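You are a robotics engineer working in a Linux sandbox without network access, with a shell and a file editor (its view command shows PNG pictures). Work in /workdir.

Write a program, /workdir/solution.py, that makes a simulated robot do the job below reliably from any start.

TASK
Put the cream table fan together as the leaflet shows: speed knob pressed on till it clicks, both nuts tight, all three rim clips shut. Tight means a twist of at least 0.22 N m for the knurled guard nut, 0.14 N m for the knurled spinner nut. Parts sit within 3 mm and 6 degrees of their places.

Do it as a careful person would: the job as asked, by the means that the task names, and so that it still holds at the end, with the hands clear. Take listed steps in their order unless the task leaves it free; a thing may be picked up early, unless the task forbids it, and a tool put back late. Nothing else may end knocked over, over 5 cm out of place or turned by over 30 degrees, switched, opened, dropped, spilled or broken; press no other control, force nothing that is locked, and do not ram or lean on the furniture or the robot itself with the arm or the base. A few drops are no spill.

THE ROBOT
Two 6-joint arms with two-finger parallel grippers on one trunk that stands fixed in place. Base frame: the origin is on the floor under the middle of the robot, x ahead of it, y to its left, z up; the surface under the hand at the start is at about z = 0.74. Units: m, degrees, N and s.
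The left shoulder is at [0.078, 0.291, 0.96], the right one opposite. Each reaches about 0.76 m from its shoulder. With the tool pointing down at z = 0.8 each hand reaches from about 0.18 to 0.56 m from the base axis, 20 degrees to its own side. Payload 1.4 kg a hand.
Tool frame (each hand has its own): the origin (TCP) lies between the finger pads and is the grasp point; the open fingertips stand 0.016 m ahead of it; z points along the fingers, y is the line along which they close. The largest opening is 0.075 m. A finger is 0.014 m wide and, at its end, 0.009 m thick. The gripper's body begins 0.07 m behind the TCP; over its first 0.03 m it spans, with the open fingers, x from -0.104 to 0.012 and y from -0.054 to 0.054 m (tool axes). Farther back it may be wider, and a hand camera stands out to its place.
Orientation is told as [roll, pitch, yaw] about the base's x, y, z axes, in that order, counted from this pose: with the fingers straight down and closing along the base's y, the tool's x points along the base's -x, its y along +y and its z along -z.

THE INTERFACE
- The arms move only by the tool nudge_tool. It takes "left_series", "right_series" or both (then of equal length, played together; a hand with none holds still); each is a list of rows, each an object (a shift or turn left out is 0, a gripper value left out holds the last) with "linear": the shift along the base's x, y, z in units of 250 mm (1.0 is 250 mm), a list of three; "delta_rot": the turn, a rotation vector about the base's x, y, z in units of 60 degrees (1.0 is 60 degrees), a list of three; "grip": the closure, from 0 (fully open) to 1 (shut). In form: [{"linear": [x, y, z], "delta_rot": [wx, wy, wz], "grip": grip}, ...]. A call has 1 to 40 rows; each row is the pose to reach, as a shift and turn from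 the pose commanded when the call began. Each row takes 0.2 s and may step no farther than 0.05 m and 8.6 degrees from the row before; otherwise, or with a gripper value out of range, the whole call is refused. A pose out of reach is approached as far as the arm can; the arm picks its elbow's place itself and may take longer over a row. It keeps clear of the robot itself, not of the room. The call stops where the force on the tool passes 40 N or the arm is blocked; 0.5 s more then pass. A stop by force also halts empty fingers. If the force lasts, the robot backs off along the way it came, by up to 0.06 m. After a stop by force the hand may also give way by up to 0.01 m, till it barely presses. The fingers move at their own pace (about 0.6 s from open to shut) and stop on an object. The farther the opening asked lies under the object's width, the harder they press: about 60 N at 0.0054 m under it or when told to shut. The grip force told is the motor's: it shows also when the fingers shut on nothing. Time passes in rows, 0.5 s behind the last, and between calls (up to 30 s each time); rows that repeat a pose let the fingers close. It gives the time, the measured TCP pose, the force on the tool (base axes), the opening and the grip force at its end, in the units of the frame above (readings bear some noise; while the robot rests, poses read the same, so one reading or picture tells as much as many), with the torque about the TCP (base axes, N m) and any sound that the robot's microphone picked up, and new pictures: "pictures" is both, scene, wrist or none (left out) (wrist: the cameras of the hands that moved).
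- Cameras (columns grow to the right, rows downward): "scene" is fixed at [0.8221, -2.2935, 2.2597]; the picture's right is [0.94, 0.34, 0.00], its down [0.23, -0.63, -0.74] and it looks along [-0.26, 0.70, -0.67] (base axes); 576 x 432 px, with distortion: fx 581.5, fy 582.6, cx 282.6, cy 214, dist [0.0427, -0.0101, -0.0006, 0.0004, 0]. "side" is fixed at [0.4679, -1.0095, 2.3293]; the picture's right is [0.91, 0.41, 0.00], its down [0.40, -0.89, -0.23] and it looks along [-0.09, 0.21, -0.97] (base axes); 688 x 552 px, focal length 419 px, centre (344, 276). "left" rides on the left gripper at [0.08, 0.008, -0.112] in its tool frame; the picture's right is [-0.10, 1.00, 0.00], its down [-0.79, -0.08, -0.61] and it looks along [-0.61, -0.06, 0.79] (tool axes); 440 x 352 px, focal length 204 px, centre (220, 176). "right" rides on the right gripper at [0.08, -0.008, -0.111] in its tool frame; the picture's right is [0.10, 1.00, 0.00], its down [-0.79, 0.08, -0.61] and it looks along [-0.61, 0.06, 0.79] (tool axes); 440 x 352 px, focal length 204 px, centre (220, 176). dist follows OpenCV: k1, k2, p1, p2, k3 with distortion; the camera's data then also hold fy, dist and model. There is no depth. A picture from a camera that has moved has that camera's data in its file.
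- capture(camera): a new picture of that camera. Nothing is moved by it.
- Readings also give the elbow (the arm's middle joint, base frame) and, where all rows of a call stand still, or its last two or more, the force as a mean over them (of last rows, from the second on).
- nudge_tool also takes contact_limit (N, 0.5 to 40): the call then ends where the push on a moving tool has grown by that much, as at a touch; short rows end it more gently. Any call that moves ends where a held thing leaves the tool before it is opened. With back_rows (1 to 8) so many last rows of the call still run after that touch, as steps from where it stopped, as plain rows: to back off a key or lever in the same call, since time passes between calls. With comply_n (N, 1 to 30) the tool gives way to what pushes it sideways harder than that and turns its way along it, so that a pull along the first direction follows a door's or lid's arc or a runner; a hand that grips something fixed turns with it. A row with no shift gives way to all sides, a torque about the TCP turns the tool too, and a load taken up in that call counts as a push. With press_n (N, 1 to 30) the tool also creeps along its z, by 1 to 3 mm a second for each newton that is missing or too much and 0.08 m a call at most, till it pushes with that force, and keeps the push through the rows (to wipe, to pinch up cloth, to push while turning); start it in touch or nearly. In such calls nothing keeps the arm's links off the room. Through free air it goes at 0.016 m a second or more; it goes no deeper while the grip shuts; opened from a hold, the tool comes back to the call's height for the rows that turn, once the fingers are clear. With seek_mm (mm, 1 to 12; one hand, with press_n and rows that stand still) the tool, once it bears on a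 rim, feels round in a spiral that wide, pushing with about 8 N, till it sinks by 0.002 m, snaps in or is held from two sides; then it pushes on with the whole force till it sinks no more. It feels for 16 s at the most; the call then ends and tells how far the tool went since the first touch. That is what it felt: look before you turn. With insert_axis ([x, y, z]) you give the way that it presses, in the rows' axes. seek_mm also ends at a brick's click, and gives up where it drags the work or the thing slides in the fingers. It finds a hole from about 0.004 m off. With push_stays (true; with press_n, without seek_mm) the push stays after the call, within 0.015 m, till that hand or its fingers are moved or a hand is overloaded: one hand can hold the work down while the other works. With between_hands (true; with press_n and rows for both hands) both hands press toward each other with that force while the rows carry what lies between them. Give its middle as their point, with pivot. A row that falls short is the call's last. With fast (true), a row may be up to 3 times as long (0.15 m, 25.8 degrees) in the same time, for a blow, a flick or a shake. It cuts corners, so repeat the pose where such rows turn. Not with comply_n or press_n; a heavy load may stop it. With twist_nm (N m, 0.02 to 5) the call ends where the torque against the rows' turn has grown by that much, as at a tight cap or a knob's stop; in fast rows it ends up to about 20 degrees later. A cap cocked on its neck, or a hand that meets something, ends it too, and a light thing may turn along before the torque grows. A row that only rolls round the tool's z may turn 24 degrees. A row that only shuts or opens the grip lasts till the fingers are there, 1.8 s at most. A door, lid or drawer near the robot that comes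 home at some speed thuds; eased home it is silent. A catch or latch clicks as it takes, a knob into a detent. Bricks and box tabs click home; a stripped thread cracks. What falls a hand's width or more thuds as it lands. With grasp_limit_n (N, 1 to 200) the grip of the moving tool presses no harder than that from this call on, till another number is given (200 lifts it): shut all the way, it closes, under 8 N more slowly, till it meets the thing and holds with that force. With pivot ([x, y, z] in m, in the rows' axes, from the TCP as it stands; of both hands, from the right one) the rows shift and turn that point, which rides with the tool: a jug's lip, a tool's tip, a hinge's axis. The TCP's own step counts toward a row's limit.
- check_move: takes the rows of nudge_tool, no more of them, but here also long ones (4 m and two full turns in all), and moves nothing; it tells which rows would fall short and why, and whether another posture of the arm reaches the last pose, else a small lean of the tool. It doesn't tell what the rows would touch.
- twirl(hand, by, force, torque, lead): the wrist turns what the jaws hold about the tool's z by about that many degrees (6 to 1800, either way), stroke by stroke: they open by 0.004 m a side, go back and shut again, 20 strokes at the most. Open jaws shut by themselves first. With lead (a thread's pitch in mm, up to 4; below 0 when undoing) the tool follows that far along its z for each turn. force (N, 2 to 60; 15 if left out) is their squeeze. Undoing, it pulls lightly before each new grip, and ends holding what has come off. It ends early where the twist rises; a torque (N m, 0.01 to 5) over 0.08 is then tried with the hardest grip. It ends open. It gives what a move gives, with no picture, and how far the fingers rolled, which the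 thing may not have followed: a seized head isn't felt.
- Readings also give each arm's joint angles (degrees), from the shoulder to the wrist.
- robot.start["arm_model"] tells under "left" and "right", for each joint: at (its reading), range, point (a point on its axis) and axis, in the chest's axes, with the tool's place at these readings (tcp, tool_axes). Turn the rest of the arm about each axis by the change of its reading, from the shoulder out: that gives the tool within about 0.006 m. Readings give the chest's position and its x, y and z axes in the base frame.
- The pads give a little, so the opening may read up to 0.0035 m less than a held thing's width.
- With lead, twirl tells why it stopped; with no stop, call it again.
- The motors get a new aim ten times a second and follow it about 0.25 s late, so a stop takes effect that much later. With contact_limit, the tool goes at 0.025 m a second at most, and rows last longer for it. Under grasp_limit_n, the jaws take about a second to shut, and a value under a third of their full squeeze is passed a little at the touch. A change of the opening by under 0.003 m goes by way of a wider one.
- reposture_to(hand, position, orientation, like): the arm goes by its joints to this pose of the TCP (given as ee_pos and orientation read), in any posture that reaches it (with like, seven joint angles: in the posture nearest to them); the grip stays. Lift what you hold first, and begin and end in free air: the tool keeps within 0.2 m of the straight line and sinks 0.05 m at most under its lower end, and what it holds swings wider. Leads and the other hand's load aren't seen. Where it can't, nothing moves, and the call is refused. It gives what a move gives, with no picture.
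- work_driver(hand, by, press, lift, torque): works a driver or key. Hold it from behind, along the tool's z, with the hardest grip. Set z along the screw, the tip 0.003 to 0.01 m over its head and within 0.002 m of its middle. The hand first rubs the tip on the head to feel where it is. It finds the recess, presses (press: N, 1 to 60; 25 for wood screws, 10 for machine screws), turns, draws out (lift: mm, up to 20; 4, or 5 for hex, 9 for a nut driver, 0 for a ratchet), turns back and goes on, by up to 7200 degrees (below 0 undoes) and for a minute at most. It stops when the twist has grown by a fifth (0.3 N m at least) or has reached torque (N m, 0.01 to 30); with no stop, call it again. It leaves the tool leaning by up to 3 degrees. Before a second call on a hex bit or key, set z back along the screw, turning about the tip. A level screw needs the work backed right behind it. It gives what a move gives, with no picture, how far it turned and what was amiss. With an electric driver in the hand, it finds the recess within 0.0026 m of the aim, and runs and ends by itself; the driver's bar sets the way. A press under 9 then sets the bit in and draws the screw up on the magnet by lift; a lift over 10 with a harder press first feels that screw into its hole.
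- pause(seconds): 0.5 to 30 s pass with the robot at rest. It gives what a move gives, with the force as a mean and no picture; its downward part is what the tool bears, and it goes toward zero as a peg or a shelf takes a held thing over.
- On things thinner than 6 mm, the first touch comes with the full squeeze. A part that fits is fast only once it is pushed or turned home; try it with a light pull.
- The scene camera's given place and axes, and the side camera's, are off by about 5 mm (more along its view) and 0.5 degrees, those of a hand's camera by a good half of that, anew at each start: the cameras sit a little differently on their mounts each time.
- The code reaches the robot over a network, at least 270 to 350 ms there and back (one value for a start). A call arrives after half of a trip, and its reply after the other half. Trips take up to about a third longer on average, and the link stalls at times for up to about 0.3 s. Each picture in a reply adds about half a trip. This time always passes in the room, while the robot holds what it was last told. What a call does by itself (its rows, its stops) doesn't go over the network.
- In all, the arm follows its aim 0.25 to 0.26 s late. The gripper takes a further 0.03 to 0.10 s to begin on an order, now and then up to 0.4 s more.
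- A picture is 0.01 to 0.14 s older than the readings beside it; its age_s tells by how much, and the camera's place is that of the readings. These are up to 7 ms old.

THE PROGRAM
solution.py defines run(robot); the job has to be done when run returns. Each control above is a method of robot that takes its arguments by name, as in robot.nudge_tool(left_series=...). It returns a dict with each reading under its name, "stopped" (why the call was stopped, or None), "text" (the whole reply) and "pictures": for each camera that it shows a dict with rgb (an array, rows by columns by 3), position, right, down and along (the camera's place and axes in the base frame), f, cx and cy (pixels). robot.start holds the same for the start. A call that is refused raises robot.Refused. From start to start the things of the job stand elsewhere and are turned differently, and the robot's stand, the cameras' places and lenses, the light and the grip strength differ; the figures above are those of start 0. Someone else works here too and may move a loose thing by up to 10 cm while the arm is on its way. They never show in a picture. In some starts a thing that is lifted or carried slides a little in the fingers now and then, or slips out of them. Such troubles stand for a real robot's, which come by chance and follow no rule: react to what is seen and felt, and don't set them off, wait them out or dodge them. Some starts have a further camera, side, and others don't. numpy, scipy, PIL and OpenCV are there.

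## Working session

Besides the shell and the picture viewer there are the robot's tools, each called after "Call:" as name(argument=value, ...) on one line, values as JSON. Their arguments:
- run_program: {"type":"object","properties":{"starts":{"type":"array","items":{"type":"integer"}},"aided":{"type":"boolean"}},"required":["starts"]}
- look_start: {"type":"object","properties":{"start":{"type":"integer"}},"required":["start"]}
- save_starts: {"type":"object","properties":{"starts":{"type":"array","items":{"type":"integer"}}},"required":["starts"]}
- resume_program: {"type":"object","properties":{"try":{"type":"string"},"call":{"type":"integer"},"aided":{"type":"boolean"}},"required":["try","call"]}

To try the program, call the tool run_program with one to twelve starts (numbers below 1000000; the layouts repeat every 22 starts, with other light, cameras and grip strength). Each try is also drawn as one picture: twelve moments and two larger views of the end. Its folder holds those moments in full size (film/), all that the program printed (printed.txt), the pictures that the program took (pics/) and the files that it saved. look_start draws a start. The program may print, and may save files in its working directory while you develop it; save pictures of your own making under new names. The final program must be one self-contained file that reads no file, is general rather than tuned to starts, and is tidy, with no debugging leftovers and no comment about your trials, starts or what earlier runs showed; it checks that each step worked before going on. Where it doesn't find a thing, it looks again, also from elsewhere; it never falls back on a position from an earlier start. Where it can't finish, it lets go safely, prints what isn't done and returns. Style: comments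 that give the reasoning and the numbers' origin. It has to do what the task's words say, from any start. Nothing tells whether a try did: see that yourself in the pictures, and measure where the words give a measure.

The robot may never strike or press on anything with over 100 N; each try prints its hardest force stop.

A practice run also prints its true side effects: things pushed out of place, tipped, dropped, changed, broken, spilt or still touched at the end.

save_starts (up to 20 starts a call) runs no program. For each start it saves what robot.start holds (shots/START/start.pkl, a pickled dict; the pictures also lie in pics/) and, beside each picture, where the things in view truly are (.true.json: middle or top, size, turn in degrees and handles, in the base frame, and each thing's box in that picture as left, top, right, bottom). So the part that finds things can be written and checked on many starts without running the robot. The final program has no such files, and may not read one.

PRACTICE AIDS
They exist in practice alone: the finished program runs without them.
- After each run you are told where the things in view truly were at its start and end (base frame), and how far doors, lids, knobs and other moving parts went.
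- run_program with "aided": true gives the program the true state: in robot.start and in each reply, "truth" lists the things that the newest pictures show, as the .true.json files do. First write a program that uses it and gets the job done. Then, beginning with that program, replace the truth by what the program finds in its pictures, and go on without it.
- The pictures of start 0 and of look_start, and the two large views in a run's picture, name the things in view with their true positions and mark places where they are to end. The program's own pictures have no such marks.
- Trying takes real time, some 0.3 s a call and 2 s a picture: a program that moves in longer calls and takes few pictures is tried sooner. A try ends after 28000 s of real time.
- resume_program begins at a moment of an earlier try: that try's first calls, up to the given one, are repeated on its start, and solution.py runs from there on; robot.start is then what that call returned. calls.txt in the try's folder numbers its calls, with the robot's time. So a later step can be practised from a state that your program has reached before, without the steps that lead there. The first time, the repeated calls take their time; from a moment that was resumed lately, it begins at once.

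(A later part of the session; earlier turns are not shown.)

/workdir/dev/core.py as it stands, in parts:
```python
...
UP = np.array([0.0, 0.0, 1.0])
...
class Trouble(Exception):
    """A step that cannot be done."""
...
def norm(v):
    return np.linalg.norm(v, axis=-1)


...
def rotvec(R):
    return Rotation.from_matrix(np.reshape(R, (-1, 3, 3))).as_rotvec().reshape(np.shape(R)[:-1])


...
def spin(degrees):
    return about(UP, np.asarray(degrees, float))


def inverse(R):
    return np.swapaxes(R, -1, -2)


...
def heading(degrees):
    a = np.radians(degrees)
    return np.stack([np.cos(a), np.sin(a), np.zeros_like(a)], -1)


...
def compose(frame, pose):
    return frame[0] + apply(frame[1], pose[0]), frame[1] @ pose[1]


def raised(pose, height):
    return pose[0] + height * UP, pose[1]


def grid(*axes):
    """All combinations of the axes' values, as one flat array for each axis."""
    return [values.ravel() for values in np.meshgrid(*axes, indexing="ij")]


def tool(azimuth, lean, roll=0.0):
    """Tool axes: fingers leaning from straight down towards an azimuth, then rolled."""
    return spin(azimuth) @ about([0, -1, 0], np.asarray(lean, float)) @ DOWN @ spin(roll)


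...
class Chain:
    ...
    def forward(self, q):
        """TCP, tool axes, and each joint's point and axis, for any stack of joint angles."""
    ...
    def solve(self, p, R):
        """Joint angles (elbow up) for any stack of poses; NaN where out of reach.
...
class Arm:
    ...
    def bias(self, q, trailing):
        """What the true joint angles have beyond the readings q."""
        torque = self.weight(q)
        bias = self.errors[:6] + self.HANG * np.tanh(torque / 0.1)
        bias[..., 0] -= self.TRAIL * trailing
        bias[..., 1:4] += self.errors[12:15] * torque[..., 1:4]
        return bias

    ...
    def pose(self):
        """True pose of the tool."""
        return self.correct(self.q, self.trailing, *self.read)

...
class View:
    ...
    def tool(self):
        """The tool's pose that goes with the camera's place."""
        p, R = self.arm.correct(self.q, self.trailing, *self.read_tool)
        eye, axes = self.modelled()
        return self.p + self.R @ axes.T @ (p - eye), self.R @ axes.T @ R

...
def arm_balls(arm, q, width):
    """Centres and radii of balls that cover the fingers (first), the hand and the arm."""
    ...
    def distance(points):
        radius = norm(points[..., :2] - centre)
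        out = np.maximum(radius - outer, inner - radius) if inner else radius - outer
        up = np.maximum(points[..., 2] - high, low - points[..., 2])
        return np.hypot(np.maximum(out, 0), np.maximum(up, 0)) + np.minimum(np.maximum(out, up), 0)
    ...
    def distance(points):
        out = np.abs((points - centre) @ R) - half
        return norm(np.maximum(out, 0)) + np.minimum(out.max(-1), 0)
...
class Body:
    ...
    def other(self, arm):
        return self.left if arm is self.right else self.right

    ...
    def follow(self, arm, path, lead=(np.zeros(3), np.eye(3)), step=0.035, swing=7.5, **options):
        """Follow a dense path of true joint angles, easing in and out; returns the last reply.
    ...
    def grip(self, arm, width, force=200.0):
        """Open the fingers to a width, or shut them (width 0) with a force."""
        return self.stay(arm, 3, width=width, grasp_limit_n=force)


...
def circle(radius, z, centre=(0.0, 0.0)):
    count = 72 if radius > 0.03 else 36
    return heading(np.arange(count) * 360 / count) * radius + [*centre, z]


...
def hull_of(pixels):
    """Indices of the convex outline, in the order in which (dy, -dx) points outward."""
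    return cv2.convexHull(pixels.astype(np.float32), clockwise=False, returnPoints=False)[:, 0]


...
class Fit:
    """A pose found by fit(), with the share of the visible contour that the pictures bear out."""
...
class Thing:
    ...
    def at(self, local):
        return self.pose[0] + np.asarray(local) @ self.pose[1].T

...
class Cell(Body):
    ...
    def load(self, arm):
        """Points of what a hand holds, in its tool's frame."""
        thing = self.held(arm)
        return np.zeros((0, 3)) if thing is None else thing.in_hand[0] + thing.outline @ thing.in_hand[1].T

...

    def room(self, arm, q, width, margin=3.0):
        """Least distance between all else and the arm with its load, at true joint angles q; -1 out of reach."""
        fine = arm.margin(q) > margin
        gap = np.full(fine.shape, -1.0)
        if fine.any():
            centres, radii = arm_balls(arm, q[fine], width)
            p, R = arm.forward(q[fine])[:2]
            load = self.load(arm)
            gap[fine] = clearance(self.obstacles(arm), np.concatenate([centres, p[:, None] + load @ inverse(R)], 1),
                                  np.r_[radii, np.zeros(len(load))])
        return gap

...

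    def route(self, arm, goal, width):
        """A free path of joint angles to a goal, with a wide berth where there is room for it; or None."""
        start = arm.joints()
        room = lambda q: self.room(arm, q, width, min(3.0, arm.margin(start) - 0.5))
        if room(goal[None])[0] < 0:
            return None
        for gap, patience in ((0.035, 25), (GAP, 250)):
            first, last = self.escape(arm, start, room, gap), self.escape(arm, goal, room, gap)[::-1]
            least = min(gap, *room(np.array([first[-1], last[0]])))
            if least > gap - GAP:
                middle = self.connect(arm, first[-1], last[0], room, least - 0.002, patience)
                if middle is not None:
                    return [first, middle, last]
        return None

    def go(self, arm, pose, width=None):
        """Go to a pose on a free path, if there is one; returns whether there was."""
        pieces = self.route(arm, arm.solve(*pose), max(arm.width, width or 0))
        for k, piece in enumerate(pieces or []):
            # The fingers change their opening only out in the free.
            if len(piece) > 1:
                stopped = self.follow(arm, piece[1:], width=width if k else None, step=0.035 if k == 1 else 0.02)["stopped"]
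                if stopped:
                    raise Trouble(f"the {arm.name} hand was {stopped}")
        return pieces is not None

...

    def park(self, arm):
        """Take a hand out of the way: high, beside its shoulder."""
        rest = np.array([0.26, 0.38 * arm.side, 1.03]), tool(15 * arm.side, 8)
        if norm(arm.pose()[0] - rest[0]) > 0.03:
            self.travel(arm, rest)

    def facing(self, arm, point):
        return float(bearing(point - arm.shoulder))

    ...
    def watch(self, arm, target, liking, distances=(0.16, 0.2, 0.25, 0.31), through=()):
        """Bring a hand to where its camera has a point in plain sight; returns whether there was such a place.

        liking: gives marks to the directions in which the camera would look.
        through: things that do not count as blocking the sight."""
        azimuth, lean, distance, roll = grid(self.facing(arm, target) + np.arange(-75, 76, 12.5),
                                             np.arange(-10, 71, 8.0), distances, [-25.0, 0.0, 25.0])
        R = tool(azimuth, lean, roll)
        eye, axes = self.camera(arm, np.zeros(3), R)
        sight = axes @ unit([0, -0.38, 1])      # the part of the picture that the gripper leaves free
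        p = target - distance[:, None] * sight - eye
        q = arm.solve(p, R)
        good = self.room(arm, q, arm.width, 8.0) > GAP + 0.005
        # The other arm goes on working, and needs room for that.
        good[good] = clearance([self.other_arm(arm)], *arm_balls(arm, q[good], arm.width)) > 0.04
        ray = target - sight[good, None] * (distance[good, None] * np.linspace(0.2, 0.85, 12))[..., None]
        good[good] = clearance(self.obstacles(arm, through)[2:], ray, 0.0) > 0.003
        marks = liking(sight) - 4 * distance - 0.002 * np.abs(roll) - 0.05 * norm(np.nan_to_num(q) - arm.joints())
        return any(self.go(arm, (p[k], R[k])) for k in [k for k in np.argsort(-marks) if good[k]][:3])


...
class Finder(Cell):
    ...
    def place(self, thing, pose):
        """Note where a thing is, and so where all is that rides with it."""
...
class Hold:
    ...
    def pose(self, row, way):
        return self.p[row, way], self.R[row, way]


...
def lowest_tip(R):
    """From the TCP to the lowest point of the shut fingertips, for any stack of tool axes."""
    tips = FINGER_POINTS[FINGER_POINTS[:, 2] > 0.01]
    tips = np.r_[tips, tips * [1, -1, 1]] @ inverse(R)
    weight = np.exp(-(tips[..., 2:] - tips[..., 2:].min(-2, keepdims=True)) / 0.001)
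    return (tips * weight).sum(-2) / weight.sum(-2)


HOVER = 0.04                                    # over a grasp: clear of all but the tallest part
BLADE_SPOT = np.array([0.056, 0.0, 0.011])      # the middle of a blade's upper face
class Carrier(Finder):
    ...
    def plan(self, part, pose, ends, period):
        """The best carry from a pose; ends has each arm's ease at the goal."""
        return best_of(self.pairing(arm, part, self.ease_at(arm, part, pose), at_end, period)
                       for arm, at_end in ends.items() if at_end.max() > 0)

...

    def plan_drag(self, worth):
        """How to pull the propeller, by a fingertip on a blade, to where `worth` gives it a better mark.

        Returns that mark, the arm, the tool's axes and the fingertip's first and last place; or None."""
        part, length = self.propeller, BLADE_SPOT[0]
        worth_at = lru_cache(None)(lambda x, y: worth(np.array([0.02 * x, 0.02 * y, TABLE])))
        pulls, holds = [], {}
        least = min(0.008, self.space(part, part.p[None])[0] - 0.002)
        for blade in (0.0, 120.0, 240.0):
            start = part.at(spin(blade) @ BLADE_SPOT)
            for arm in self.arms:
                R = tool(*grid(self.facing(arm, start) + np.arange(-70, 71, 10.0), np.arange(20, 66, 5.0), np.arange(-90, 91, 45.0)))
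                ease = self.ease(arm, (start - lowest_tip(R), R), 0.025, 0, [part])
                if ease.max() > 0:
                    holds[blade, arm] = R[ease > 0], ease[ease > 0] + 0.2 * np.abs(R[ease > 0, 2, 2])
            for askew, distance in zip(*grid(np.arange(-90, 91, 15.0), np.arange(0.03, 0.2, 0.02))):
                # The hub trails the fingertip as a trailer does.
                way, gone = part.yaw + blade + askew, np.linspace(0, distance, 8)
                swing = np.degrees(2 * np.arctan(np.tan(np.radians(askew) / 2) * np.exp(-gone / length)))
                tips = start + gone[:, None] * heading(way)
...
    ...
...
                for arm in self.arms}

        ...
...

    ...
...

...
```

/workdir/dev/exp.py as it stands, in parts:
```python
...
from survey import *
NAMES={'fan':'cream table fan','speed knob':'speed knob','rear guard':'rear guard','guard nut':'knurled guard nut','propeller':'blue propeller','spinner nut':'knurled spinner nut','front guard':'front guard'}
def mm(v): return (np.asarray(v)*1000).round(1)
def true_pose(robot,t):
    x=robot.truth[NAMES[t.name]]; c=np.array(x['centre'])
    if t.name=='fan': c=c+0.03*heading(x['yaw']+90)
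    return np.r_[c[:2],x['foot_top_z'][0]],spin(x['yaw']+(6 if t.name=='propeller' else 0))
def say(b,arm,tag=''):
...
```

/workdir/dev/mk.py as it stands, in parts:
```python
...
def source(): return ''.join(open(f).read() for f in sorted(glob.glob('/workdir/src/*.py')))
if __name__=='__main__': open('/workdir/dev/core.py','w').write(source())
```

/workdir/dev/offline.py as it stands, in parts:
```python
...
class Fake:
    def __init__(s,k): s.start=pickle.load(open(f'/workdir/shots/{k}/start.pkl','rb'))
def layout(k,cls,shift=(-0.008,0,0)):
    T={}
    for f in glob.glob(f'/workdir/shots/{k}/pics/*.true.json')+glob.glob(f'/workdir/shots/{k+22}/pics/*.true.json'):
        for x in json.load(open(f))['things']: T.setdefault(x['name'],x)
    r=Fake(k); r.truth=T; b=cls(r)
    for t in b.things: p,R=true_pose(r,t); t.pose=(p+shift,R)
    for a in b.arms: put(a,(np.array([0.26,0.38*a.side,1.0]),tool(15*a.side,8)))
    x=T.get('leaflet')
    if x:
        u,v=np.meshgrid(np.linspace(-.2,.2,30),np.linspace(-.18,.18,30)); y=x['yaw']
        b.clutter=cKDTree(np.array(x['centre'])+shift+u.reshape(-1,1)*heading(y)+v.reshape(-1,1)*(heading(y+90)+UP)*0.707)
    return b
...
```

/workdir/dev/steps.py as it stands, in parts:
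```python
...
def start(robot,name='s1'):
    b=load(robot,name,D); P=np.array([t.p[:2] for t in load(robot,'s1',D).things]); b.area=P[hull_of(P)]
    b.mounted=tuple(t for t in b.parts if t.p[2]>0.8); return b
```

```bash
                hubs = tips - length * heading(way - swing) - BLADE_SPOT[2] * UP
                if any((blade, arm) in holds for arm in self.arms) and self.space(part, hubs).min() > least:
                    mark = worth_at(*np.round(hubs[-1, :2] / 0.02).astype(int))
                    pulls.append((mark - distance - 0.002 * abs(askew), mark, blade, tips))
        best, best_total = None, 0.0
        for total, mark, blade, tips in sorted(pulls, key=lambda pull: -pull[0])[:60]:
            for arm in self.arms:
                if (blade, arm) in holds and total + 0.6 > best_total:
                    R, ease = holds[blade, arm]
                    ease = np.min([ease] + [self.ease(arm, (tip - lowest_tip(R), R), 0.025, 0, [part]) for tip in tips[[3, 7]]], 0)
                    if ease.max() > 0 and total + 0.6 * min(ease.max(), 1) > best_total:
                        best_total = total + 0.6 * min(ease.max(), 1)
                        best = mark, arm, R[ease.argmax()], tips[0], tips[-1]
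        return best

    def drag(self, arm, R, start, end):
        """Pull the propeller over the bench, and find where it has got to."""
        part, tip = self.propeller, lowest_tip(R)
        self.park(self.other(arm))
        self.travel(arm, (start - tip + 0.025 * UP, R), 0.0)
        spot = relative(part.pose, (start, R))[0]
        self.confirm(part, [self.look(arm)])
        self.settle(arm, part.at(spot) - tip + 0.004 * UP, R, within=0.002, tries=3)
        lead = self.lag(arm, push=6.0)
        self.line(arm, part.at(spot) - tip, R, lead=lead, step=0.004)
        self.line(arm, end - tip, R, lead=lead, step=0.008)
        self.line(arm, arm.pose()[0] + 0.025 * UP, R, step=0.01)
        part.pose = np.r_[(end - BLADE_SPOT[0] * unit(end - start))[:2], TABLE], part.pose[1]
        part.strayed = True
        self.find_again(part)

    def any_turn(self, ends, spot):
        """The mark of carrying the propeller from a spot, however it comes to lie there."""
        part = self.propeller
        starts = {arm: self.ease_at(arm, part, (spot, np.eye(3))) for arm in ends if ends[arm].max() > 0}
        return min(best_of(self.pairing(arm, part, np.roll(at_start, turned, 1), ends[arm], None)
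                           for arm, at_start in starts.items()).mark for turned in range(6))

    def fetch(self, part, ends, period):
        """Pick a part up with a grasp that also works at its goal, first bringing it nearer if need be."""
        for _ in range(4):
            plan = self.plan(part, part.pose, ends, period)
            if plan.mark >= Plan.GOOD:
                break
            pull = self.plan_drag(lambda spot: self.any_turn(ends, spot)) if part is self.propeller else None
            if pull and pull[0] > plan.mark + 0.2:
                self.drag(*pull[1:])
            elif not self.relay(part, ends, period, plan.mark):
                break
        plan = self.plan(part, part.pose, ends, period)
        if not plan.mark:
            raise Trouble(f"no hand can carry the {part.name} to the fan")
        self.pick(part, plan)
        return plan
'''
s=s.replace('''        self.width, self.force, self.low = width, force, low
''','''        self.width, self.force = width, force
''').replace('''    def pose(self, row, way):''','''    def fills(self, opening):
        """Whether the fingers' opening is that of the part; the pads give by up to 3.5 mm."""
        return -0.0042 < opening - self.width < 0.004

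    def pose(self, row, way):''')
open(p,'w').write(s)
E
cat > src/i_build.py <<'E'


# ---------------------------------------------------------------- putting the fan together

# Where each part's foot belongs, in the fan's frame.
KNOB_SEAT, REAR_SEAT, NUT_SEAT = STEM + 0.001 * UP, FACE * UP, 0.1507 * UP
PROPELLER_SEAT, SPINNER_SEAT, FRONT_SEAT = 0.169 * UP, 0.1945 * UP, 0.181 * UP
# A clip is pushed by this point inside the shut fingertips, on an arc of this radius about its hinge.
KNUCKLE, ARC = np.array([0.0, 0.0, 0.010]), 0.0185


class Fitter(Carrier):
    """The leaflet's steps. Each may be run again after a failure, from wherever its part then is."""

    def seat_ease(self, part, seat, lift):
        """Each arm's ease at a seat. Leaning by over 40 degrees, a hand neither sees nor holds its part well."""
        cost = self.holds[part].cost
        return {arm: self.ease_at(arm, part, (self.fan.at(seat), self.fan.pose[1]), lift) - 10 * np.maximum(cost - 0.12, 0)
                for arm in self.arms}

    def both_views(self, arm, watched):
        return [self.look(arm)] + ([self.look(self.other(arm))] if watched else [])

    def offset(self, part, seat):
        """How far a part is beside and above its seat."""
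        off = relative(self.fan.pose, part.pose)[0] - seat
        return norm(off[:2]), off[2]

    def over(self, part, seat, height):
        """The tool pose that has the held part so high over its seat, which is a pose in the fan's frame."""
        return self.hand_for(part, raised(compose(self.fan.pose, seat), height))

    def bring(self, arm, seat, clear, gap):
        """Carry the held part over its seat at a clear height, and let it hang `gap` over the seat, true to the
        fan as both hands' cameras see the two. Returns whether the other hand found a place to watch from."""
        part = self.held(arm)
        self.travel(arm, self.over(part, seat, clear))
        target = self.fan.at(seat[0]) + gap * UP
        own = unit((target - self.camera(arm, *arm.pose())[0]) * [1, 1, 0])
        # Seen from the side, and 35 degrees from above, which also shows what is inside the guard.
        watched = self.watch(self.other(arm), target, lambda sight: -np.abs(sight @ own) - np.abs(sight[:, 2] + 0.57),
                             through=[part, self.fan, self.rear])
        self.align(arm, seat, clear, watched, 0.002)
        self.line(arm, *self.over(part, seat, gap + 0.003), lead=self.lag(arm), step=0.008)
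        self.align(arm, seat, gap, watched, 0.0007)
        return watched

    def align(self, arm, seat, height, watched, within):
        """Look and correct till the held part hangs plumb over its seat."""
        part = self.held(arm)
        for _ in range(4):
            views = self.both_views(arm, watched)
            self.track_fan(views)
            self.track_load(arm, views)
            beside = self.offset(part, seat[0])[0]
            self.settle(arm, *self.over(part, seat, height), within=within)
            if beside < 2 * within:
                return

    def lower(self, arm, seat, entry, push):
        """Let the held part down on its seat, which it meets at the height `entry`, and push (N).

        Returns how high over the seat the hand has it then."""
        part = self.held(arm)
        self.settle(arm, *self.over(part, seat, entry + 0.0015), tries=3)
        # From here on the fan guides the part, and correcting would only shove the fan.
        lead, slack = self.lag(arm, push), self.lag(arm)
        if entry > 0.008:
            self.line(arm, *self.over(part, seat, entry - 0.006), lead=slack, step=0.002)
            if self.offset(part, seat[0])[1] > entry - 0.002:
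                self.feel_in(arm, self.over(part, seat, entry - 0.006), slack)
            if self.offset(part, seat[0])[1] > entry - 0.002:
                return self.offset(part, seat[0])[1]
        self.line(arm, *self.over(part, seat, 0), lead=lead, step=0.003)
        return self.offset(part, seat[0])[1]

    def feel_in(self, arm, pose, lead):
        """Circle a part that bears on a rim. The joints' friction swallows the first 3 mm of the circles."""
        share = np.linspace(0, 1, 40)
        radius = 0.0055 * np.minimum(np.minimum(4 * share, 0.5 + 0.6 * share), 8 * (1 - share))
        self.trace(arm, pose[0] + radius[:, None] * heading(900 * share), np.array([pose[1]] * 40), lead=lead, step=0.003)

    def lift_off(self, arm, seat, height):
        """Raise the held part from the fan, with pulls too light to lift the fan; returns whether it came."""
        part = self.held(arm)
        while self.offset(part, seat[0])[1] < height - 0.003:
            before = self.offset(part, seat[0])[1]
            self.line(arm, arm.pose()[0] + 0.01 * UP, step=0.004)
            if self.offset(part, seat[0])[1] < before + 0.0035:
                return False
        return True

    def leave(self, arm, width=None):
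        """Let go of a part on the fan."""
        part = self.held(arm)
        self.let_go(arm, width or self.holds[part].opening)
        part.on_fan = relative(self.fan.pose, part.pose)

    def seated(self, part, seat, views):
        """Whether pictures show a part on its seat, well within the task's 3 mm and 6 degrees."""
        self.track_fan(views)
        if not self.refit(part, views, [0.001, 0.001, 0.003, 2, 2, 3], FAR[2:]):
            return False
        beside, above = self.offset(part, seat)
        return beside < 0.0025 and above < 0.002 and part.tilt < 3.5

    def finish(self, arm, part, seat, watched):
        """Let go of a part that has been put on, and see that it sits."""
        self.leave(arm)
        self.draw_back(arm)
        if not self.seated(part, seat, self.both_views(arm, watched)):
            raise Trouble(f"the {part.name} does not sit on its place")

    def put_on(self, part, place, period, clear, entry):
        """Fetch a part that only has to be lowered on its place."""
        plan = self.fetch(part, self.seat_ease(part, place, clear), period)
        arm, seat = plan.arm, (place, spin(plan.turned))
        watched = self.bring(arm, seat, clear, entry + 0.004)
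        for _ in range(3):
            if self.lower(arm, seat, entry, 1.5) < 0.004 or not self.lift_off(arm, seat, entry + 0.005):
                break
            self.align(arm, seat, entry + 0.004, watched, 0.0005)
        else:
            raise Trouble(f"the {part.name} does not go on")
        self.finish(arm, part, place, watched)

    # ------------------------------------------------------------ knob

    def fit_knob(self):
        knob, entry = self.knob, STEM_TOP - KNOB_SEAT[2]
        plan = self.fetch(knob, self.seat_ease(knob, KNOB_SEAT, 0.03), None)
        arm, seat = plan.arm, (KNOB_SEAT, spin(plan.turned))
        watched = self.bring(arm, seat, 0.03, entry + 0.004)
        for push in (15, 20, 25):
            heard = self.stay(arm, 10, press_n=push, seek_mm=4, insert_axis=[0, 0, -1]).get("heard") or ""
            if "snap" in heard or "click" in heard:
                return self.finish(arm, knob, KNOB_SEAT, watched)
            if self.offset(knob, KNOB_SEAT)[1] > entry - 0.003 and self.lift_off(arm, seat, entry + 0.005):
                self.align(arm, seat, entry + 0.004, watched, 0.0005)
        raise Trouble("the speed knob does not click")

    # ------------------------------------------------------------ rear guard and propeller

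    def fit_rear_guard(self):
        self.secure_propeller()
        self.put_on(self.rear, REAR_SEAT, 180, SHAFT_TOP - FACE + 0.015, BOSS_TOP - FACE)

    def secure_propeller(self):
        """The mounted rear guard may bar the way to the propeller; if so, pull that nearer beforehand."""
        part, loose = self.propeller, self.rear.pose

        def with_guard_on(task):
            self.rear.pose = self.fan.at(REAR_SEAT), self.fan.pose[1]
            result = task()
            self.rear.pose = loose
            return result

        ends = with_guard_on(lambda: self.seat_ease(part, PROPELLER_SEAT, 0.05))
        for _ in range(3):
            if with_guard_on(lambda: self.plan(part, part.pose, ends, None).mark > 1.2
                             or (self.plan_drag(lambda spot: self.any_turn(ends, spot)) or [0])[0] > 1.2):
                return
            pull = self.plan_drag(lambda spot: 2 - 4 * norm((spot - self.left.shoulder)[:2]) + 2)
            if not pull:
                return
            self.drag(*pull[1:])

    def fit_propeller(self):
        self.put_on(self.propeller, PROPELLER_SEAT, None, SHAFT_TOP - PROPELLER_SEAT[2] + 0.016, SHAFT_TOP - PROPELLER_SEAT[2])

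    # ------------------------------------------------------------ nuts

    def fit_guard_nut(self):
        self.screw_on(self.nut, NUT_SEAT, BOSS_TOP, 0.22)

    def fit_spinner(self):
        self.screw_on(self.spinner, SPINNER_SEAT, SHAFT_TOP, 0.14)

    def stroke_ease(self, nut, place, clear):
        """The longest stroke (degrees) that a hand makes with ease, and each arm's ease for grasps that begin it."""
        above, down = self.seat_ease(nut, place, clear), self.seat_ease(nut, place, 0.012)
        for stroke in (100, 80, 60, 40):
            ends = {arm: np.min([above[arm]] + [np.roll(down[arm], k, 1) for k in range(stroke // 10 + 1)], 0) for arm in self.arms}
            if max(ease.max() for ease in ends.values()) > 0.4:
                break
        return stroke, ends

    def swing(self, arm, degrees, **options):
        """Turn the hand clockwise about the fan's shaft, which is how both threads tighten."""
        p, R = arm.pose()
        turns = spin(np.linspace(0, -degrees, 30)[1:])
        return self.trace(arm, self.fan.p + turns @ (p - self.fan.p), turns @ R, **options)

    def start_nut(self, arm, seat, top, stroke, clear):
        """Set the held nut on its thread and turn it till a light pull shows that the thread has taken it."""
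        nut, entry = self.held(arm), top - seat[0][2]
        for _ in range(4):
            self.bring(arm, seat, clear, entry + 0.004)
            self.settle(arm, *self.over(nut, seat, entry + 0.001), tries=3)
            self.line(arm, *self.over(nut, seat, entry - 0.004), lead=self.lag(arm, 2.0), step=0.002)
            self.park(self.other(arm))
            self.swing(arm, stroke, lead=(-0.003 * UP, np.eye(3)), swing=5, twist_nm=0.1)
            if not self.lift_off(arm, seat, clear):
                return self.lean_on(arm)
        raise Trouble(f"the thread does not take the {nut.name}")

    def regrip(self, arm, nut, row, azimuth, force):
        """Swing the open hand back round a nut on the fan, and grip it there."""
        centre = np.r_[self.fan.p[:2], nut.p[2]], np.eye(3)
        now = bearing(arm.pose()[1][:, 1]) - 90
        p, R = compose(centre, pinch(np.linspace(azimuth - wrap(azimuth - now), azimuth, 30)[1:], LEANS[row], 0.004))
        self.trace(arm, p, R)
        self.settle(arm, p[-1], R[-1], within=0.001, tries=4)
        self.grip(arm, 0, force)
        if not self.holds[nut].fills(arm.width):
            raise Trouble(f"the fingers did not get hold of the {nut.name}")

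    def measure_nut(self, arm, nut, place):
        """How high over its seat the hand's camera shows a nut on its thread."""
        views = [self.look(arm)]
        self.track_fan(views)
        self.place(nut, (np.r_[self.fan.p[:2], nut.p[2]], np.eye(3)))
        if not self.refit(nut, views, [0.0005, 0.0005, 0.002, 2, 2, 0]):
            nut.strayed, nut.on_fan = True, None
            raise Trouble(f"the {nut.name} is not on its thread")
        return self.offset(nut, place)[1]

    def screw_on(self, nut, place, top, tight):
        """Run a nut down its thread in strokes, and tighten it to well over `tight` (N m)."""
        clear, opening = SHAFT_TOP - place[2] + 0.012, self.holds[nut].width + 0.012
        stroke, ends = self.stroke_ease(nut, place, clear)
        if nut.on_fan:
            plan = best_of(self.pairing(arm, nut, ease, ease, 360) for arm, ease in ends.items())
            if not plan.mark:
                raise Trouble(f"no hand can turn the {nut.name}")
            arm, azimuth = plan.arm, self.fan.yaw + TURNS[plan.way]
            grasp = compose((np.r_[self.fan.p[:2], nut.p[2]], np.eye(3)), pinch(azimuth, LEANS[plan.row], 0.004))
            self.park(self.other(arm))
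            self.travel(arm, raised(grasp, clear - 0.01), opening)
            self.track_fan([self.look(arm)])
            self.line(arm, *grasp, step=0.01)
        else:
            plan = self.fetch(nut, ends, None)
            arm, azimuth = plan.arm, self.fan.yaw + TURNS[plan.way] + plan.turned
            self.start_nut(arm, (place, spin(plan.turned)), top, stroke, clear)
            self.leave(arm, opening)
        # Both threads have a pitch of 1.25 mm, so 10 mm of them take 8 turns.
        snug = False
        for _ in range(int(11 * 360 / stroke)):
            above = self.measure_nut(arm, nut, place)
            if snug and above < 0.0015:
                self.regrip(arm, nut, plan.row, azimuth, 50)
                # Pushing down keeps the fan from turning along. Slow rows keep the stop from coming late.
                self.lean_on(arm, 4.0)
                reply = self.swing(arm, min(stroke, 50), lead=(-4.0 / STIFFNESS * UP, np.eye(3)), swing=1.5, twist_nm=1.6 * tight)
                self.let_go(arm, opening)
                if "torque" in (reply["stopped"] or ""):
                    self.measure_nut(arm, nut, place)
                    return self.draw_back(arm)
            else:
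                self.regrip(arm, nut, plan.row, azimuth, 20)
                reply = self.swing(arm, stroke, lead=(-0.0005 * UP, np.eye(3)), swing=5, twist_nm=0.075)
                snug = "torque" in (reply["stopped"] or "")
                self.grip(arm, opening)
        raise Trouble(f"the {nut.name} does not get tight")

    # ------------------------------------------------------------ front guard and clips

    def fit_front_guard(self):
        self.put_on(self.front, FRONT_SEAT, 120, SPINNER_SEAT[2] + self.spinner.height - FRONT_SEAT[2] + 0.012, 0.006)

    def clip_views(self, clips):
        """Pictures of clips, from above and as far as can be from outside: the propeller is then not behind them."""
        views = []
        for arm in self.arms:
            self.park(self.other(arm))
            for clip in clips:
                outward = self.front.pose[1] @ heading(clip)
                if self.watch(arm, self.front.at(spin(clip) @ HINGE), lambda sight: -2 * np.abs(sight[:, 2] + 0.75) - sight @ outward,
                              through=[self.front, self.rear]):
                    views.append(self.look(arm))
        if not (views and self.refit(self.front, views, [0.003, 0.003, 0.001, 1, 1, 0], FAR[2:])):
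            raise Trouble("the front guard is not to be seen on the fan")
        # The guard sits on the rear one, so the fan is wherever the guard is; its base tells how it is turned.
        seen = self.front.pose
        guess = seen[0] - FRONT_SEAT, self.fan.pose[1]
        found = fit(self.fan.shape, views, guess, [0.001, 0.001, 0.001, 0, 0, 3], FAR[2:], self.covers(self.fan))
        self.place(self.fan, found.pose if found.support > SURE else guess)
        self.place(self.front, seen)
        return views

    def is_shut(self, clip, views):
        marks = tab_marks(views, self.front.pose, [clip], CLIP_ANGLES, self.blue_covers())[0]
        return marks[1:].max() <= max(marks[0], 0)

    def turn_front(self, degrees):
        """Turn the front guard on the rim, by its cap."""
        guard, hold = self.front, self.holds[self.front]
        ends = self.seat_ease(guard, FRONT_SEAT, 0.025)
        plan = best_of(self.pairing(arm, guard, np.roll(ease, 1, 1), np.minimum(ease, np.roll(ease, 2, 1)), 360) for arm, ease in ends.items())
        if not plan.mark:
            raise Trouble("no hand can turn the front guard")
        arm = plan.arm
        grasp = lambda height: raised(compose((guard.p, self.fan.pose[1]), hold.pose(plan.row, plan.way - 1)), height)
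        self.park(self.other(arm))
        self.travel(arm, grasp(0.025), hold.opening)
        self.line(arm, *grasp(0.005), step=0.01)
        self.settle(arm, *grasp(0), within=0.001, tries=4)
        self.grip(arm, 0, 20)
        self.swing(arm, -degrees, lead=self.lag(arm), swing=2)
        self.let_go(arm, hold.opening)
        self.place(guard, (guard.p, guard.pose[1] @ spin(degrees)))
        self.draw_back(arm)

    def square_front(self):
        """See that the front guard has a clip at the fan's back, as in the leaflet; returns the last pictures."""
        for _ in range(4):
            views = self.clip_views(CLIP_TURNS)
            askew = wrap(self.front.yaw - self.fan.yaw, 120)
            if abs(askew) < 2.5:
                return views
            self.turn_front(-askew)
        raise Trouble("the front guard stays turned off its place")

    def on_arc(self, clip, R, angle, radius=ARC):
        """Where the TCP is when the fingertips stand at an angle from straight below a clip's hinge."""
        local = HINGE + radius * about([0, -1, 0], np.asarray(angle, float)) @ -UP
        return self.front.at(local @ spin(clip).T) - apply(R, KNUCKLE)

    def pusher(self, arm, clip):
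        """The tool axes with which a hand best pushes a clip shut, and a mark for them."""
        azimuth, lean, roll = grid(self.facing(arm, self.front.p) + np.arange(-120, 121, 10.0), np.arange(0, 91, 10.0), np.arange(-90, 91, 45.0))
        R = tool(azimuth, lean, roll)
        dome = self.front.bodies[:-len(CLIP_TURNS)]
        obstacles = self.obstacles(arm, [self.front]) + [lambda points: self.front.distance(points, dome)]
        del obstacles[2]        # the other arm will have made room
        margin, room = np.full(len(R), 99.0), np.full(len(R), 1.0)
        for angle, radius in ((150, 0.045), (150, ARC), (90, ARC), (30, ARC), (60, 0.04)):
            q = arm.solve(self.on_arc(clip, R, angle, radius), R)
            margin = np.minimum(margin, arm.margin(q))
            good = (margin > 5) & (room > 0.001)
            centres, radii = arm_balls(arm, q[good], 0)
            behind = np.r_[np.tile(FINGER_POINTS[:, 2], 2) < 0.004, np.ones(len(radii) - FINGER_COUNT, bool)]
            room[good] = np.minimum(room[good], clearance(obstacles, centres[:, behind], radii[behind]))
        inward = unit(-self.front.pose[1] @ heading(clip) - UP)
        marks = 2 + R[:, :, 2] @ inward + 60 * np.minimum(room, 0.012) + np.minimum(margin, 20) / 40 - 0.001 * np.abs(roll)
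        marks *= (margin > 5) & (room > 0.001)
        return marks.max(), arm, R[marks.argmax()]

    def push_clip(self, clip, last):
        """Swing a clip down with the shut fingertips, to the angle `last`. It takes 1 to 2 N."""
        mark, arm, R = max((self.pusher(arm, clip) for arm in self.arms), key=lambda way: way[0])
        if not mark:
            raise Trouble("no hand reaches one of the clips")
        self.park(self.other(arm))
        self.travel(arm, (self.on_arc(clip, R, 150, 0.045), R), 0.0)
        self.line(arm, self.on_arc(clip, R, 150, 0.025), R, step=0.01)
        self.settle(arm, self.on_arc(clip, R, 150), R, within=0.001)
        lead = self.lag(arm)
        for angles in np.array_split(np.linspace(150, last, 25)[1:], 4):
            self.trace(arm, self.on_arc(clip, R, angles), np.array([R] * len(angles)), lead=lead, step=0.003)
        self.line(arm, self.on_arc(clip, R, 60, 0.04), R, step=0.01)

    def shut_clips(self):
        for last in (25, 20, 15, 15):
            views = self.square_front()
            open_clips = [clip for clip in CLIP_TURNS if not self.is_shut(clip, views)]
            if not open_clips:
                return
            for k, clip in enumerate(open_clips):
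                if k:   # a push may have turned the guard
                    self.clip_views([clip])
                self.push_clip(clip, last)
        raise Trouble("a clip stays open")

    # ------------------------------------------------------------ failures

    def clear_hands(self):
        """Put back what a hand still holds, or leave it on the fan if it is fast there, and park both."""
        for arm in self.arms:
            part = self.held(arm)
            if part and norm((part.p - self.fan.at(STEM if part is self.knob else UP))[:2]) < 0.01:
                place = relative(self.fan.pose, part.pose)
                if not self.lift_off(arm, place, STEM_TOP + 0.01 - place[0][2] if part is self.knob else 0.225 - place[0][2]):
                    self.leave(arm)
                    self.draw_back(arm)
        for arm in sorted(self.arms, key=lambda arm: self.held(arm) is not None):
            if self.held(arm):
                self.set_down(arm, self.taken_from)
            elif 0.002 < arm.width and arm.gripping:
                self.let_go(arm, min(OPEN, arm.width + 0.02))
                self.draw_back(arm)
            self.park(arm)

    def persist(self, step, tries=5):
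        """Do a step; after a failure clear the hands, find what has strayed, and do it again."""
        for attempt in range(tries):
            try:
                if attempt:
                    self.clear_hands()
                for thing in self.things:
                    if thing.strayed:
                        self.find_again(thing)
                return step()
            except Trouble as why:
                print(f"{step.__name__}: {why}")
                trouble = why
        raise trouble


def run(robot):
    fitter = Fitter(robot)
    steps = [("the speed knob", fitter.fit_knob), ("the rear guard", fitter.fit_rear_guard),
             ("the guard nut", fitter.fit_guard_nut), ("the propeller", fitter.fit_propeller),
             ("the spinner nut", fitter.fit_spinner), ("the front guard", fitter.fit_front_guard),
             ("the rim clips", fitter.shut_clips)]
    try:
        fitter.take_stock()
        while steps:
            fitter.persist(steps[0][1])
            steps.pop(0)
        print("The fan is put together.")
    except Trouble as why:
        print(f"Giving up: {why}. Not done: {', '.join(name for name, _ in steps)}.")
    try:
        fitter.persist(fitter.clear_hands, 2)
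    except Trouble:
        print("The hands could not be cleared.")
E
python3 - <<'E'
p='/workdir/src/e_shapes.py'; s=open(p).read()
s=s.replace('''    def distance(self, points):
        local = (points - self.pose[0]) @ self.pose[1]
        return np.min([body(local) for body in self.bodies], 0)
''','''    def distance(self, points, bodies=None):
        local = (points - self.pose[0]) @ self.pose[1]
        # Far from the thing, its distance need not be exact.
        found = np.maximum(norm(local[..., :2]) - self.span, local[..., 2] - self.height)
        near = found < 0.07
        found[near] = np.min([body(local[near]) for body in bodies or self.bodies], 0)
        return found
''').replace('''        self.outline = np.concatenate([cloud[::1 + len(cloud) // 30] for cloud in clouds])
''','''        self.outline = np.concatenate([cloud[::1 + len(cloud) // 30] for cloud in shape.solids + shape.marks + list(extra)])
        self.span = norm(self.outline[:, :2]).max() + 0.005
''').replace('''        clouds = shape.solids + shape.marks
''','').replace('period=None, turn_in=None):','period=None, turn_in=None, extra=()):')
i=s.index('    guard = Thing("front guard"')
s=s[:i]+'''    tab_ends = [block([0.115], (-0.009, 0.009), (0.004, 0.014)) @ spin(a).T for a in CLIP_TURNS]
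    return Thing("front guard", shape, sign, [tube(0, r, 0, z) for r, z in dome] + clips, 0.0935, 0.0565, 120, tabs_turn, tab_ends)
'''
s=s.replace('0.09, 0.034, 180, pin_holes_turn)','0.09, 0.034, 180, pin_holes_turn, [circle(0.06, 0), circle(0.077, 0.01)])')
s=s.replace("CLIP_ANGLES = np.array([0.0, 25,","CLIP_ANGLES = np.array([0.0, 28,")
open(p,'w').write(s)
p='/workdir/src/a_base.py'; s=open(p).read()
s=s.replace('''        self.force = np.array(reply[self.name + "_wrist_force"])
        self.torque = np.array(reply[self.name + "_torque"])
''','''        self.gripping = reply[self.name + "_grasp_force"] > 5
''')
open(p,'w').write(s)
p='/workdir/src/c_move.py'; s=open(p).read()
s=s.replace('''def bench(points):
    return points[..., 2] - TABLE


''','')
open(p,'w').write(s)
E
cp dev/core.py dev/core0.py; python3 dev/mk.py && python3 -c "
import sys; sys.path.insert(0,'dev'); import core"
```

```text
(no output)
```

```bash
cd /workdir && python3 - <<'E'
def sub(p,a,b,n=1):
    s=open(p).read(); assert s.count(a)>=1,(p,a); open(p,'w').write(s.replace(a,b))
sub('src/e_shapes.py','near = found < 0.07','near = found < 0.12')
p='src/f_plan.py'
sub(p,'def room(self, arm, q, width, margin=3.0):','def room(self, arm, q, margin):')
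sub(p,'centres, radii = arm_balls(arm, q[fine], width)','centres, radii = arm_balls(arm, q[fine], arm.width)')
sub(p,'def route(self, arm, goal, width):\n        """A free path of joint angles to a goal, with a wide berth where there is room for it; or None."""','def route(self, arm, goal):\n        """Joint angles out into the free, through it (with a wide berth where there is room) and in to a goal; or None."""')
sub(p,'self.room(arm, q, width, min(','self.room(arm, q, min(')
sub(p,'self.room(arm, q, arm.width, 8.0)','self.room(arm, q, 8.0)')
s=open(p).read(); i=s.index('    def go(self'); j=s.index('    def park(self')
s=s[:i]+'''    def go(self, arm, pose):
        """Go to a pose on a free path, if there is one; returns whether there was."""
        pieces = self.route(arm, arm.solve(*pose))
        for piece, step in zip(pieces or [], (0.02, 0.035, 0.02)):
            stopped = len(piece) > 1 and self.follow(arm, piece[1:], step=step)["stopped"]
            if stopped:
                raise Trouble(f"the {arm.name} hand was {stopped}")
        return pieces is not None

    def travel(self, arm, pose):
        if not self.go(arm, pose):
            raise Trouble(f"the {arm.name} hand finds no free way to {np.round(pose[0], 3)}")

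    def send(self, arm, pose, width):
        """Send an empty hand to work at a pose, with its fingers so far open and the other hand out of the way."""
        self.park(self.other(arm))
        if abs(arm.width - width) > 0.002:
            self.grip(arm, width, 30)
        self.travel(arm, pose)

'''+s[j:]
open(p,'w').write(s)
p='src/h_carry.py'
sub(p,'''        self.park(self.other(arm))
        self.travel(arm, grasp(HOVER), hold.opening)''','''        self.send(arm, grasp(HOVER), hold.opening)''')
sub(p,'''        self.park(self.other(arm))
        self.travel(arm, (start - tip + 0.025 * UP, R), 0.0)''','''        self.send(arm, (start - tip + 0.025 * UP, R), 0.0)''')
sub(p,'''                R = tool(*grid(self.facing(arm, start) + np.arange(-70, 71, 10.0), np.arange(20, 66, 5.0), np.arange(-90, 91, 45.0)))
                ease = self.ease(arm, (start - lowest_tip(R), R), 0.025, 0, [part])
                if ease.max() > 0:
                    holds[blade, arm] = R[ease > 0], ease[ease > 0] + 0.2 * np.abs(R[ease > 0, 2, 2])
''','''                R, ease = self.touches(arm, start)
                if ease.max() > 0:
                    holds[blade, arm] = R[ease > 0], ease[ease > 0]
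''')
sub(p,'''[self.ease(arm, (tip - lowest_tip(R), R), 0.025, 0, [part]) for tip in tips[[3, 7]]]''','''[self.touches(arm, tip, R)[1] for tip in tips[[3, 7]]]''')
sub(p,'''    def plan_drag(self, worth):''','''    def touches(self, arm, point, R=None):
        """Tool axes with which a fingertip might bear on a blade at a point, and their ease; the upright are liked."""
        if R is None:
            R = tool(*grid(self.facing(arm, point) + np.arange(-70, 71, 10.0), np.arange(20, 66, 5.0), np.arange(-90, 91, 45.0)))
        return R, self.ease(arm, (point - lowest_tip(R), R), 0.025, 0, [self.propeller]) * (0.8 - 0.2 * R[:, 2, 2])

    def plan_drag(self, worth):''')
sub(p,'''                    if ease.max() > 0 and total + 0.6 * min(ease.max(), 1) > best_total:
                        best_total = total + 0.6 * min(ease.max(), 1)
''','''                    if ease.max() > 0 and total + 0.6 * ease.max() > best_total:
                        best_total = total + 0.6 * ease.max()
''')
p='src/i_build.py'
sub(p,'''            self.park(self.other(arm))
            self.travel(arm, raised(grasp, clear - 0.01), opening)''','''            self.send(arm, raised(grasp, clear - 0.01), opening)''')
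sub(p,'''        self.park(self.other(arm))
        self.travel(arm, grasp(0.025), hold.opening)''','''        self.send(arm, grasp(0.025), hold.opening)''')
sub(p,'''        self.park(self.other(arm))
        self.travel(arm, (self.on_arc(clip, R, 150, 0.045), R), 0.0)''','''        self.send(arm, (self.on_arc(clip, R, 150, 0.045), R), 0.0)''')
sub(p,'''        ends = with_guard_on(lambda: self.seat_ease(part, PROPELLER_SEAT, 0.05))
''','''        def prospect(spot):
            """A mark for reaching a blade there, whichever way the blades then point."""
            return 1 + max(min(self.touches(arm, spot + spin(self.facing(arm, spot) + 180 + turned) @ BLADE_SPOT)[1].max()
                               for turned in (-60, 60)) for arm in self.arms)

        ends = with_guard_on(lambda: self.seat_ease(part, PROPELLER_SEAT, 0.05))
''')
sub(p,'''self.plan_drag(lambda spot: 2 - 4 * norm((spot - self.left.shoulder)[:2]) + 2)''','''self.plan_drag(lambda spot: with_guard_on(lambda: prospect(spot)))''')
E
python3 dev/mk.py; cat > dev/dry.py <<'E'
"the whole job without physics or pictures: tests the planning on the true layouts"
import sys,json,glob,pickle,time; sys.path.insert(0,'/workdir/dev')
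from core import *
import core
np.set_printoptions(linewidth=200,suppress=True,precision=3)
NAMES={'fan':'cream table fan','speed knob':'speed knob','rear guard':'rear guard','guard nut':'knurled guard nut','propeller':'blue propeller','spinner nut':'knurled spinner nut','front guard':'front guard'}
def true_pose(T,t):
    x=T[NAMES[t.name]]; c=np.array(x['centre'])
    if t.name=='fan': c=c+0.03*heading(x['yaw']+90)
    return np.r_[c[:2],x['foot_top_z'][0]],spin(x['yaw']+(6 if t.name=='propeller' else 0))
def put(a,pose):
    q=a.solve(*pose); a.q=q-a.bias(q,0); a.aim=a.read=a.told.forward(a.q)[:2]
class Fake:
    Refused=ZeroDivisionError
    def __init__(s,k): s.start=pickle.load(open(f'/workdir/shots/{k}/start.pkl','rb'))
class Dry(Fitter):
    out=''; rows=0; calls=0; pics=0; near=None; turned=0; shut=()
    def play(s,arm,p,R,width=None,**o):
        s.rows+=len(p); s.calls+=1; stop=None
        P=np.r_[[arm.aim[0]],p]; Q=np.r_[[arm.aim[1]],R]
        assert norm(np.diff(P,axis=0)).max()<0.05 and np.degrees(norm(rotvec(Q[1:]@inverse(Q[:-1])))).max()<8.6
        arm.aim=arm.read=(p[-1],R[-1]); arm.q=arm.told.solve(*arm.read)
        if width is not None:
            arm.width=width
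            if width==0 and o['grasp_limit_n']!=30:
                t=min(s.things[1:],key=lambda t:t.distance(arm.pose()[0][None])[0]); arm.width=s.holds[t].width
        if 'twist_nm' in o:
            s.turned+=1
            if s.turned%4==0 or o['twist_nm']>0.2: stop='torque'
        for t in s.things:
            if t.holder: t.pose=compose(t.holder.pose(),t.in_hand)
        return {'stopped':stop,'heard':'snap'}
    def look(s,arm): s.pics+=1; return None
    def confirm(s,*a): pass
    def track_fan(s,*a): pass
    def track_load(s,*a): pass
    def refit(s,t,*a):
        t.strayed=False; return True
    def locate(s,t,*a,**k): t.strayed=False; t.pose=(t.p,spin(s.random.uniform(0,120))); return True
    def lift_off(s,*a): return False
    def measure_nut(s,arm,nut,place): s.place(nut,(s.fan.at(place),np.eye(3))); return 0
    def seated(s,part,seat,views): s.place(part,(s.fan.at(seat),spin(part.yaw))); return True
    def is_shut(s,c,v): return c in s.shut
    def push_clip(s,c,l):
        m,arm,R=max((s.pusher(a,c) for a in s.arms),key=lambda w:w[0]); s.out+=' c%s%.1f'%(arm.name[0],m); super().push_clip(c,l); s.shut=(*s.shut,c)
    def pick(s,part,plan):
        s.out+=' %s:%s%.1f/%d'%(part.name[:3],plan.arm.name[0],plan.mark,s.holds[part].cost[plan.row,0]/.003+.5); super().pick(part,plan)
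    def drag(s,arm,R,a,b):
        s.out+=' DRAG:%s%d'%(arm.name[0],norm(a-b)*1000); super().drag(arm,R,a,b)
    def set_down(s,*a): s.out+='>'; super().set_down(*a)
    def stroke_ease(s,*a):
        r=super().stroke_ease(*a); s.out+=' s%d'%r[0]; return r
    def watch(s,*a,**k):
        r=super().watch(*a,**k); s.out+='' if r else '-w'; return r
core.fit=lambda *a,**k:Fit(None,0)
def layout(k,shift=(-0.008,0,0)):
    T={}
    for f in glob.glob(f'/workdir/shots/{k}/pics/*.true.json')+glob.glob(f'/workdir/shots/{k+22}/pics/*.true.json'):
        for x in json.load(open(f))['things']: T.setdefault(x['name'],x)
    b=Dry(Fake(k))
    for t in b.things: p,R=true_pose(T,t); t.pose=(p+shift,R)
    for a in b.arms: put(a,(np.array([0.26,0.38*a.side,1.03]),tool(15*a.side,8)))
    x=T.get('leaflet')
    if x:
        u,v=np.meshgrid(np.linspace(-.2,.2,30),np.linspace(-.18,.18,30)); y=x['yaw']
        b.clutter=cKDTree(np.array(x['centre'])+shift+u.reshape(-1,1)*heading(y)+v.reshape(-1,1)*(heading(y+90)+UP)*0.707)
    corners=np.concatenate([circle(t.radius,0,t.p[:2])[:,:2] for t in b.things]); b.area=corners[hull_of(corners)]
    return b
if __name__=='__main__':
  for k in map(int,sys.argv[1:]):
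    b=layout(k); t0=time.time()
    try:
        for step in (b.fit_knob,b.fit_rear_guard,b.fit_guard_nut,b.fit_propeller,b.fit_spinner,b.fit_front_guard,b.shut_clips,b.clear_hands): step()
    except Trouble as e: b.out+=' !!! '+str(e)
    print(k,b.out,'| %d calls %d pics %ds'%(b.calls,b.pics,time.time()-t0),flush=True)
E
export OMP_NUM_THREADS=1 OPENBLAS_NUM_THREADS=1; timeout 500 python3 dev/dry.py 1 18
```

```text
1  spe:r1.8/35 rea:r2.2/0 s100 gua:l1.7/50> gua:r1.7/20 DRAG:l89 pro:l2.1/30 s100 spi:l1.9/40 fro:r2.1/30 cl3.9 cl4.1 cr4.1 | 264 calls 74 pics 42s
18  spe:r1.8/40 rea:r2.2/0 s100 gua:r1.5/40 DRAG:r190-w-w pro:r2.1/35 s100 spi:r1.9/35 fro:r2.1/35 cl3.7 cr4.1 cr3.9 | 236 calls 69 pics 23s
```

```bash
cd /workdir && export OMP_NUM_THREADS=1 OPENBLAS_NUM_THREADS=1; (timeout 570 python3 dev/dry.py 0 2 3 4 5 6 7 8 9 10 > /tmp/d1.txt 2>&1 &) ; timeout 570 python3 dev/dry.py 11 12 13 14 15 16 17 19 20 21 > /tmp/d2.txt 2>&1; sleep 5; cat /tmp/d1.txt /tmp/d2.txt
```

```text
0  spe:r1.8/35 rea:r2.2/0 s100 gua:l1.7/30 pro:l1.7/50 s100 spi:l1.9/40 fro:l2.1/35 cl3.9 cl4.1 cr4.1 | 217 calls 66 pics 23s
2  spe:l1.5/40 rea:r2.2/0 s100 gua:l1.6/35 DRAG:r90 pro:r2.1/40 s100 spi:l1.9/40 fro:r2.1/30 cl3.9 cl4.1 cr4.1 | 246 calls 71 pics 27s
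3  spe:l1.8/0> spe:r1.8/35 DRAG:l50 DRAG:l29 rea:r2.2/0 s100 !!! no hand can carry the guard nut to the fan | 84 calls 31 pics 19s
4  spe:r1.8/35 rea:r2.2/0 s100 gua:l1.6/40 DRAG:r110 pro:r2.1/35 s100 spi:r1.9/35 fro:r2.1/40 cr4.1 cl3.6 cl4.1 | 247 calls 71 pics 29s
5  spe:l1.8/40 rea:r2.2/0 s100 gua:l1.7/25 pro:l1.8/45 s100 spi:l1.9/35 fro:l2.1/35 cl4.0 cl4.1 cr4.1 | 217 calls 66 pics 25s
6  spe:r1.8/35 rea:r2.2/0 s100 gua:l1.6/30 DRAG:r90 pro:r2.1/35 s100 spi:l1.9/40 fro:l2.1/35 cl3.8 cl4.1 cr4.1 | 243 calls 71 pics 29s
7  spe:r1.8/35 rea:r2.2/0 s100 gua:r1.7/30 DRAG:r110-w-w pro:r2.1/40 s100 spi:r1.9/35 fro:l2.1/40 !!! the left hand finds no free way to [ 0.466 -0.047  1.028] | 150 calls 47 pics 14s
8  spe:r1.7/45 rea:r2.2/0 s100 gua:l1.7/50> gua:r1.7/25 DRAG:r89 pro:r2.1/35 s100 spi:r1.9/40 fro:r2.1/30 cl3.8 cl4.1 cr4.1 | 263 calls 74 pics 42s
9  spe:l1.6/45 rea:r2.2/0 s100 gua:r1.7/30 DRAG:r130-w-w pro:r2.1/40 s100 spi:l1.9/5> spi:r1.9/30 fro:r2.1/30 cl3.6 cr4.1 cr4.1 | 250 calls 72 pics 34s
10  spe:l1.6/45 rea:r2.2/0 s100 gua:l1.7/30> gua:r1.7/25 DRAG:l130-w-w pro:l2.1/40 s100 spi:r1.9/35 fro:r2.1/30 cr2.8 cl4.1 cr4.1 | 250 calls 72 pics 37s
11  spe:l1.8/40 rea:r2.2/0 s100 gua:l1.6/35 DRAG:r110 pro:r2.1/35 s100 spi:r1.9/35 fro:r2.1/30 cl3.9 cl4.1 cr4.1 | 240 calls 71 pics 27s
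12  spe:l1.8/35 rea:r2.2/0 s100 gua:l1.6/40 DRAG:l129-w-w pro:l2.1/35 s100 spi:l1.6/50 fro:r2.1/35 cl3.5 cl4.1 cr4.1 | 235 calls 69 pics 28s
13  spe:l1.8/20> spe:r1.8/35 DRAG:l29 DRAG:l90 rea:r2.2/0 s100 gua:r1.6/40> gua:r1.7/30 DRAG:l69 pro:l1.7/50 s100 spi:r1.6/45> spi:r1.9/35 fro:r2.1/35 cl3.8 cl4.1 cr3.8 | 315 calls 90 pics 82s
14  spe:l1.8/40 rea:r2.2/0 s100 gua:l1.6/35 pro:r1.4/45 s100 spi:r1.9/30 fro:r2.1/30 cl3.9 cl4.1 cr4.1 | 224 calls 66 pics 24s
15  spe:r1.8/35 rea:r2.2/0 s100 gua:l1.6/35 DRAG:r70 pro:r2.1/40 s100 spi:l1.9/40 fro:l2.1/35 cl3.9 cl4.1 cr4.1 | 242 calls 71 pics 27s
16  spe:r1.8/35 rea:r2.2/0 s100 gua:l1.6/35 DRAG:r90 pro:r2.1/35 s100 !!! no hand can carry the spinner nut to the fan | 111 calls 39 pics 10s
17  spe:r1.8/35 rea:r2.2/0 s100 gua:r1.7/45> gua:r1.7/30 pro:l1.2/55 s100 spi:r1.5/40 fro:r2.1/35 cl3.5 cl4.1 cr4.0 | 226 calls 69 pics 31s
19  spe:l1.8/40 rea:r2.2/0 s100 gua:r1.6/40 pro:l1.9/45 s100 spi:r1.9/30 fro:r2.1/35 cl3.6 cl4.1 cr4.1 | 230 calls 66 pics 24s
20  spe:l1.8/0> spe:r1.8/35 rea:r1.5/25 s100 gua:l1.7/35> gua:r1.7/30 DRAG:r169-w-w pro:r2.1/35 s100 spi:l1.9/40> spi:r1.9/30 fro:r2.1/30 cl3.8 cl4.1 cr4.0 | 283 calls 78 pics 41s
21  spe:l1.6/45 rea:r2.2/0 s100 gua:r1.6/40 DRAG:r130-w-w pro:r1.8/30 s100 spi:r1.8/45 fro:r2.1/30 cr2.8 cl4.1 cr4.1 | 227 calls 69 pics 27s
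```

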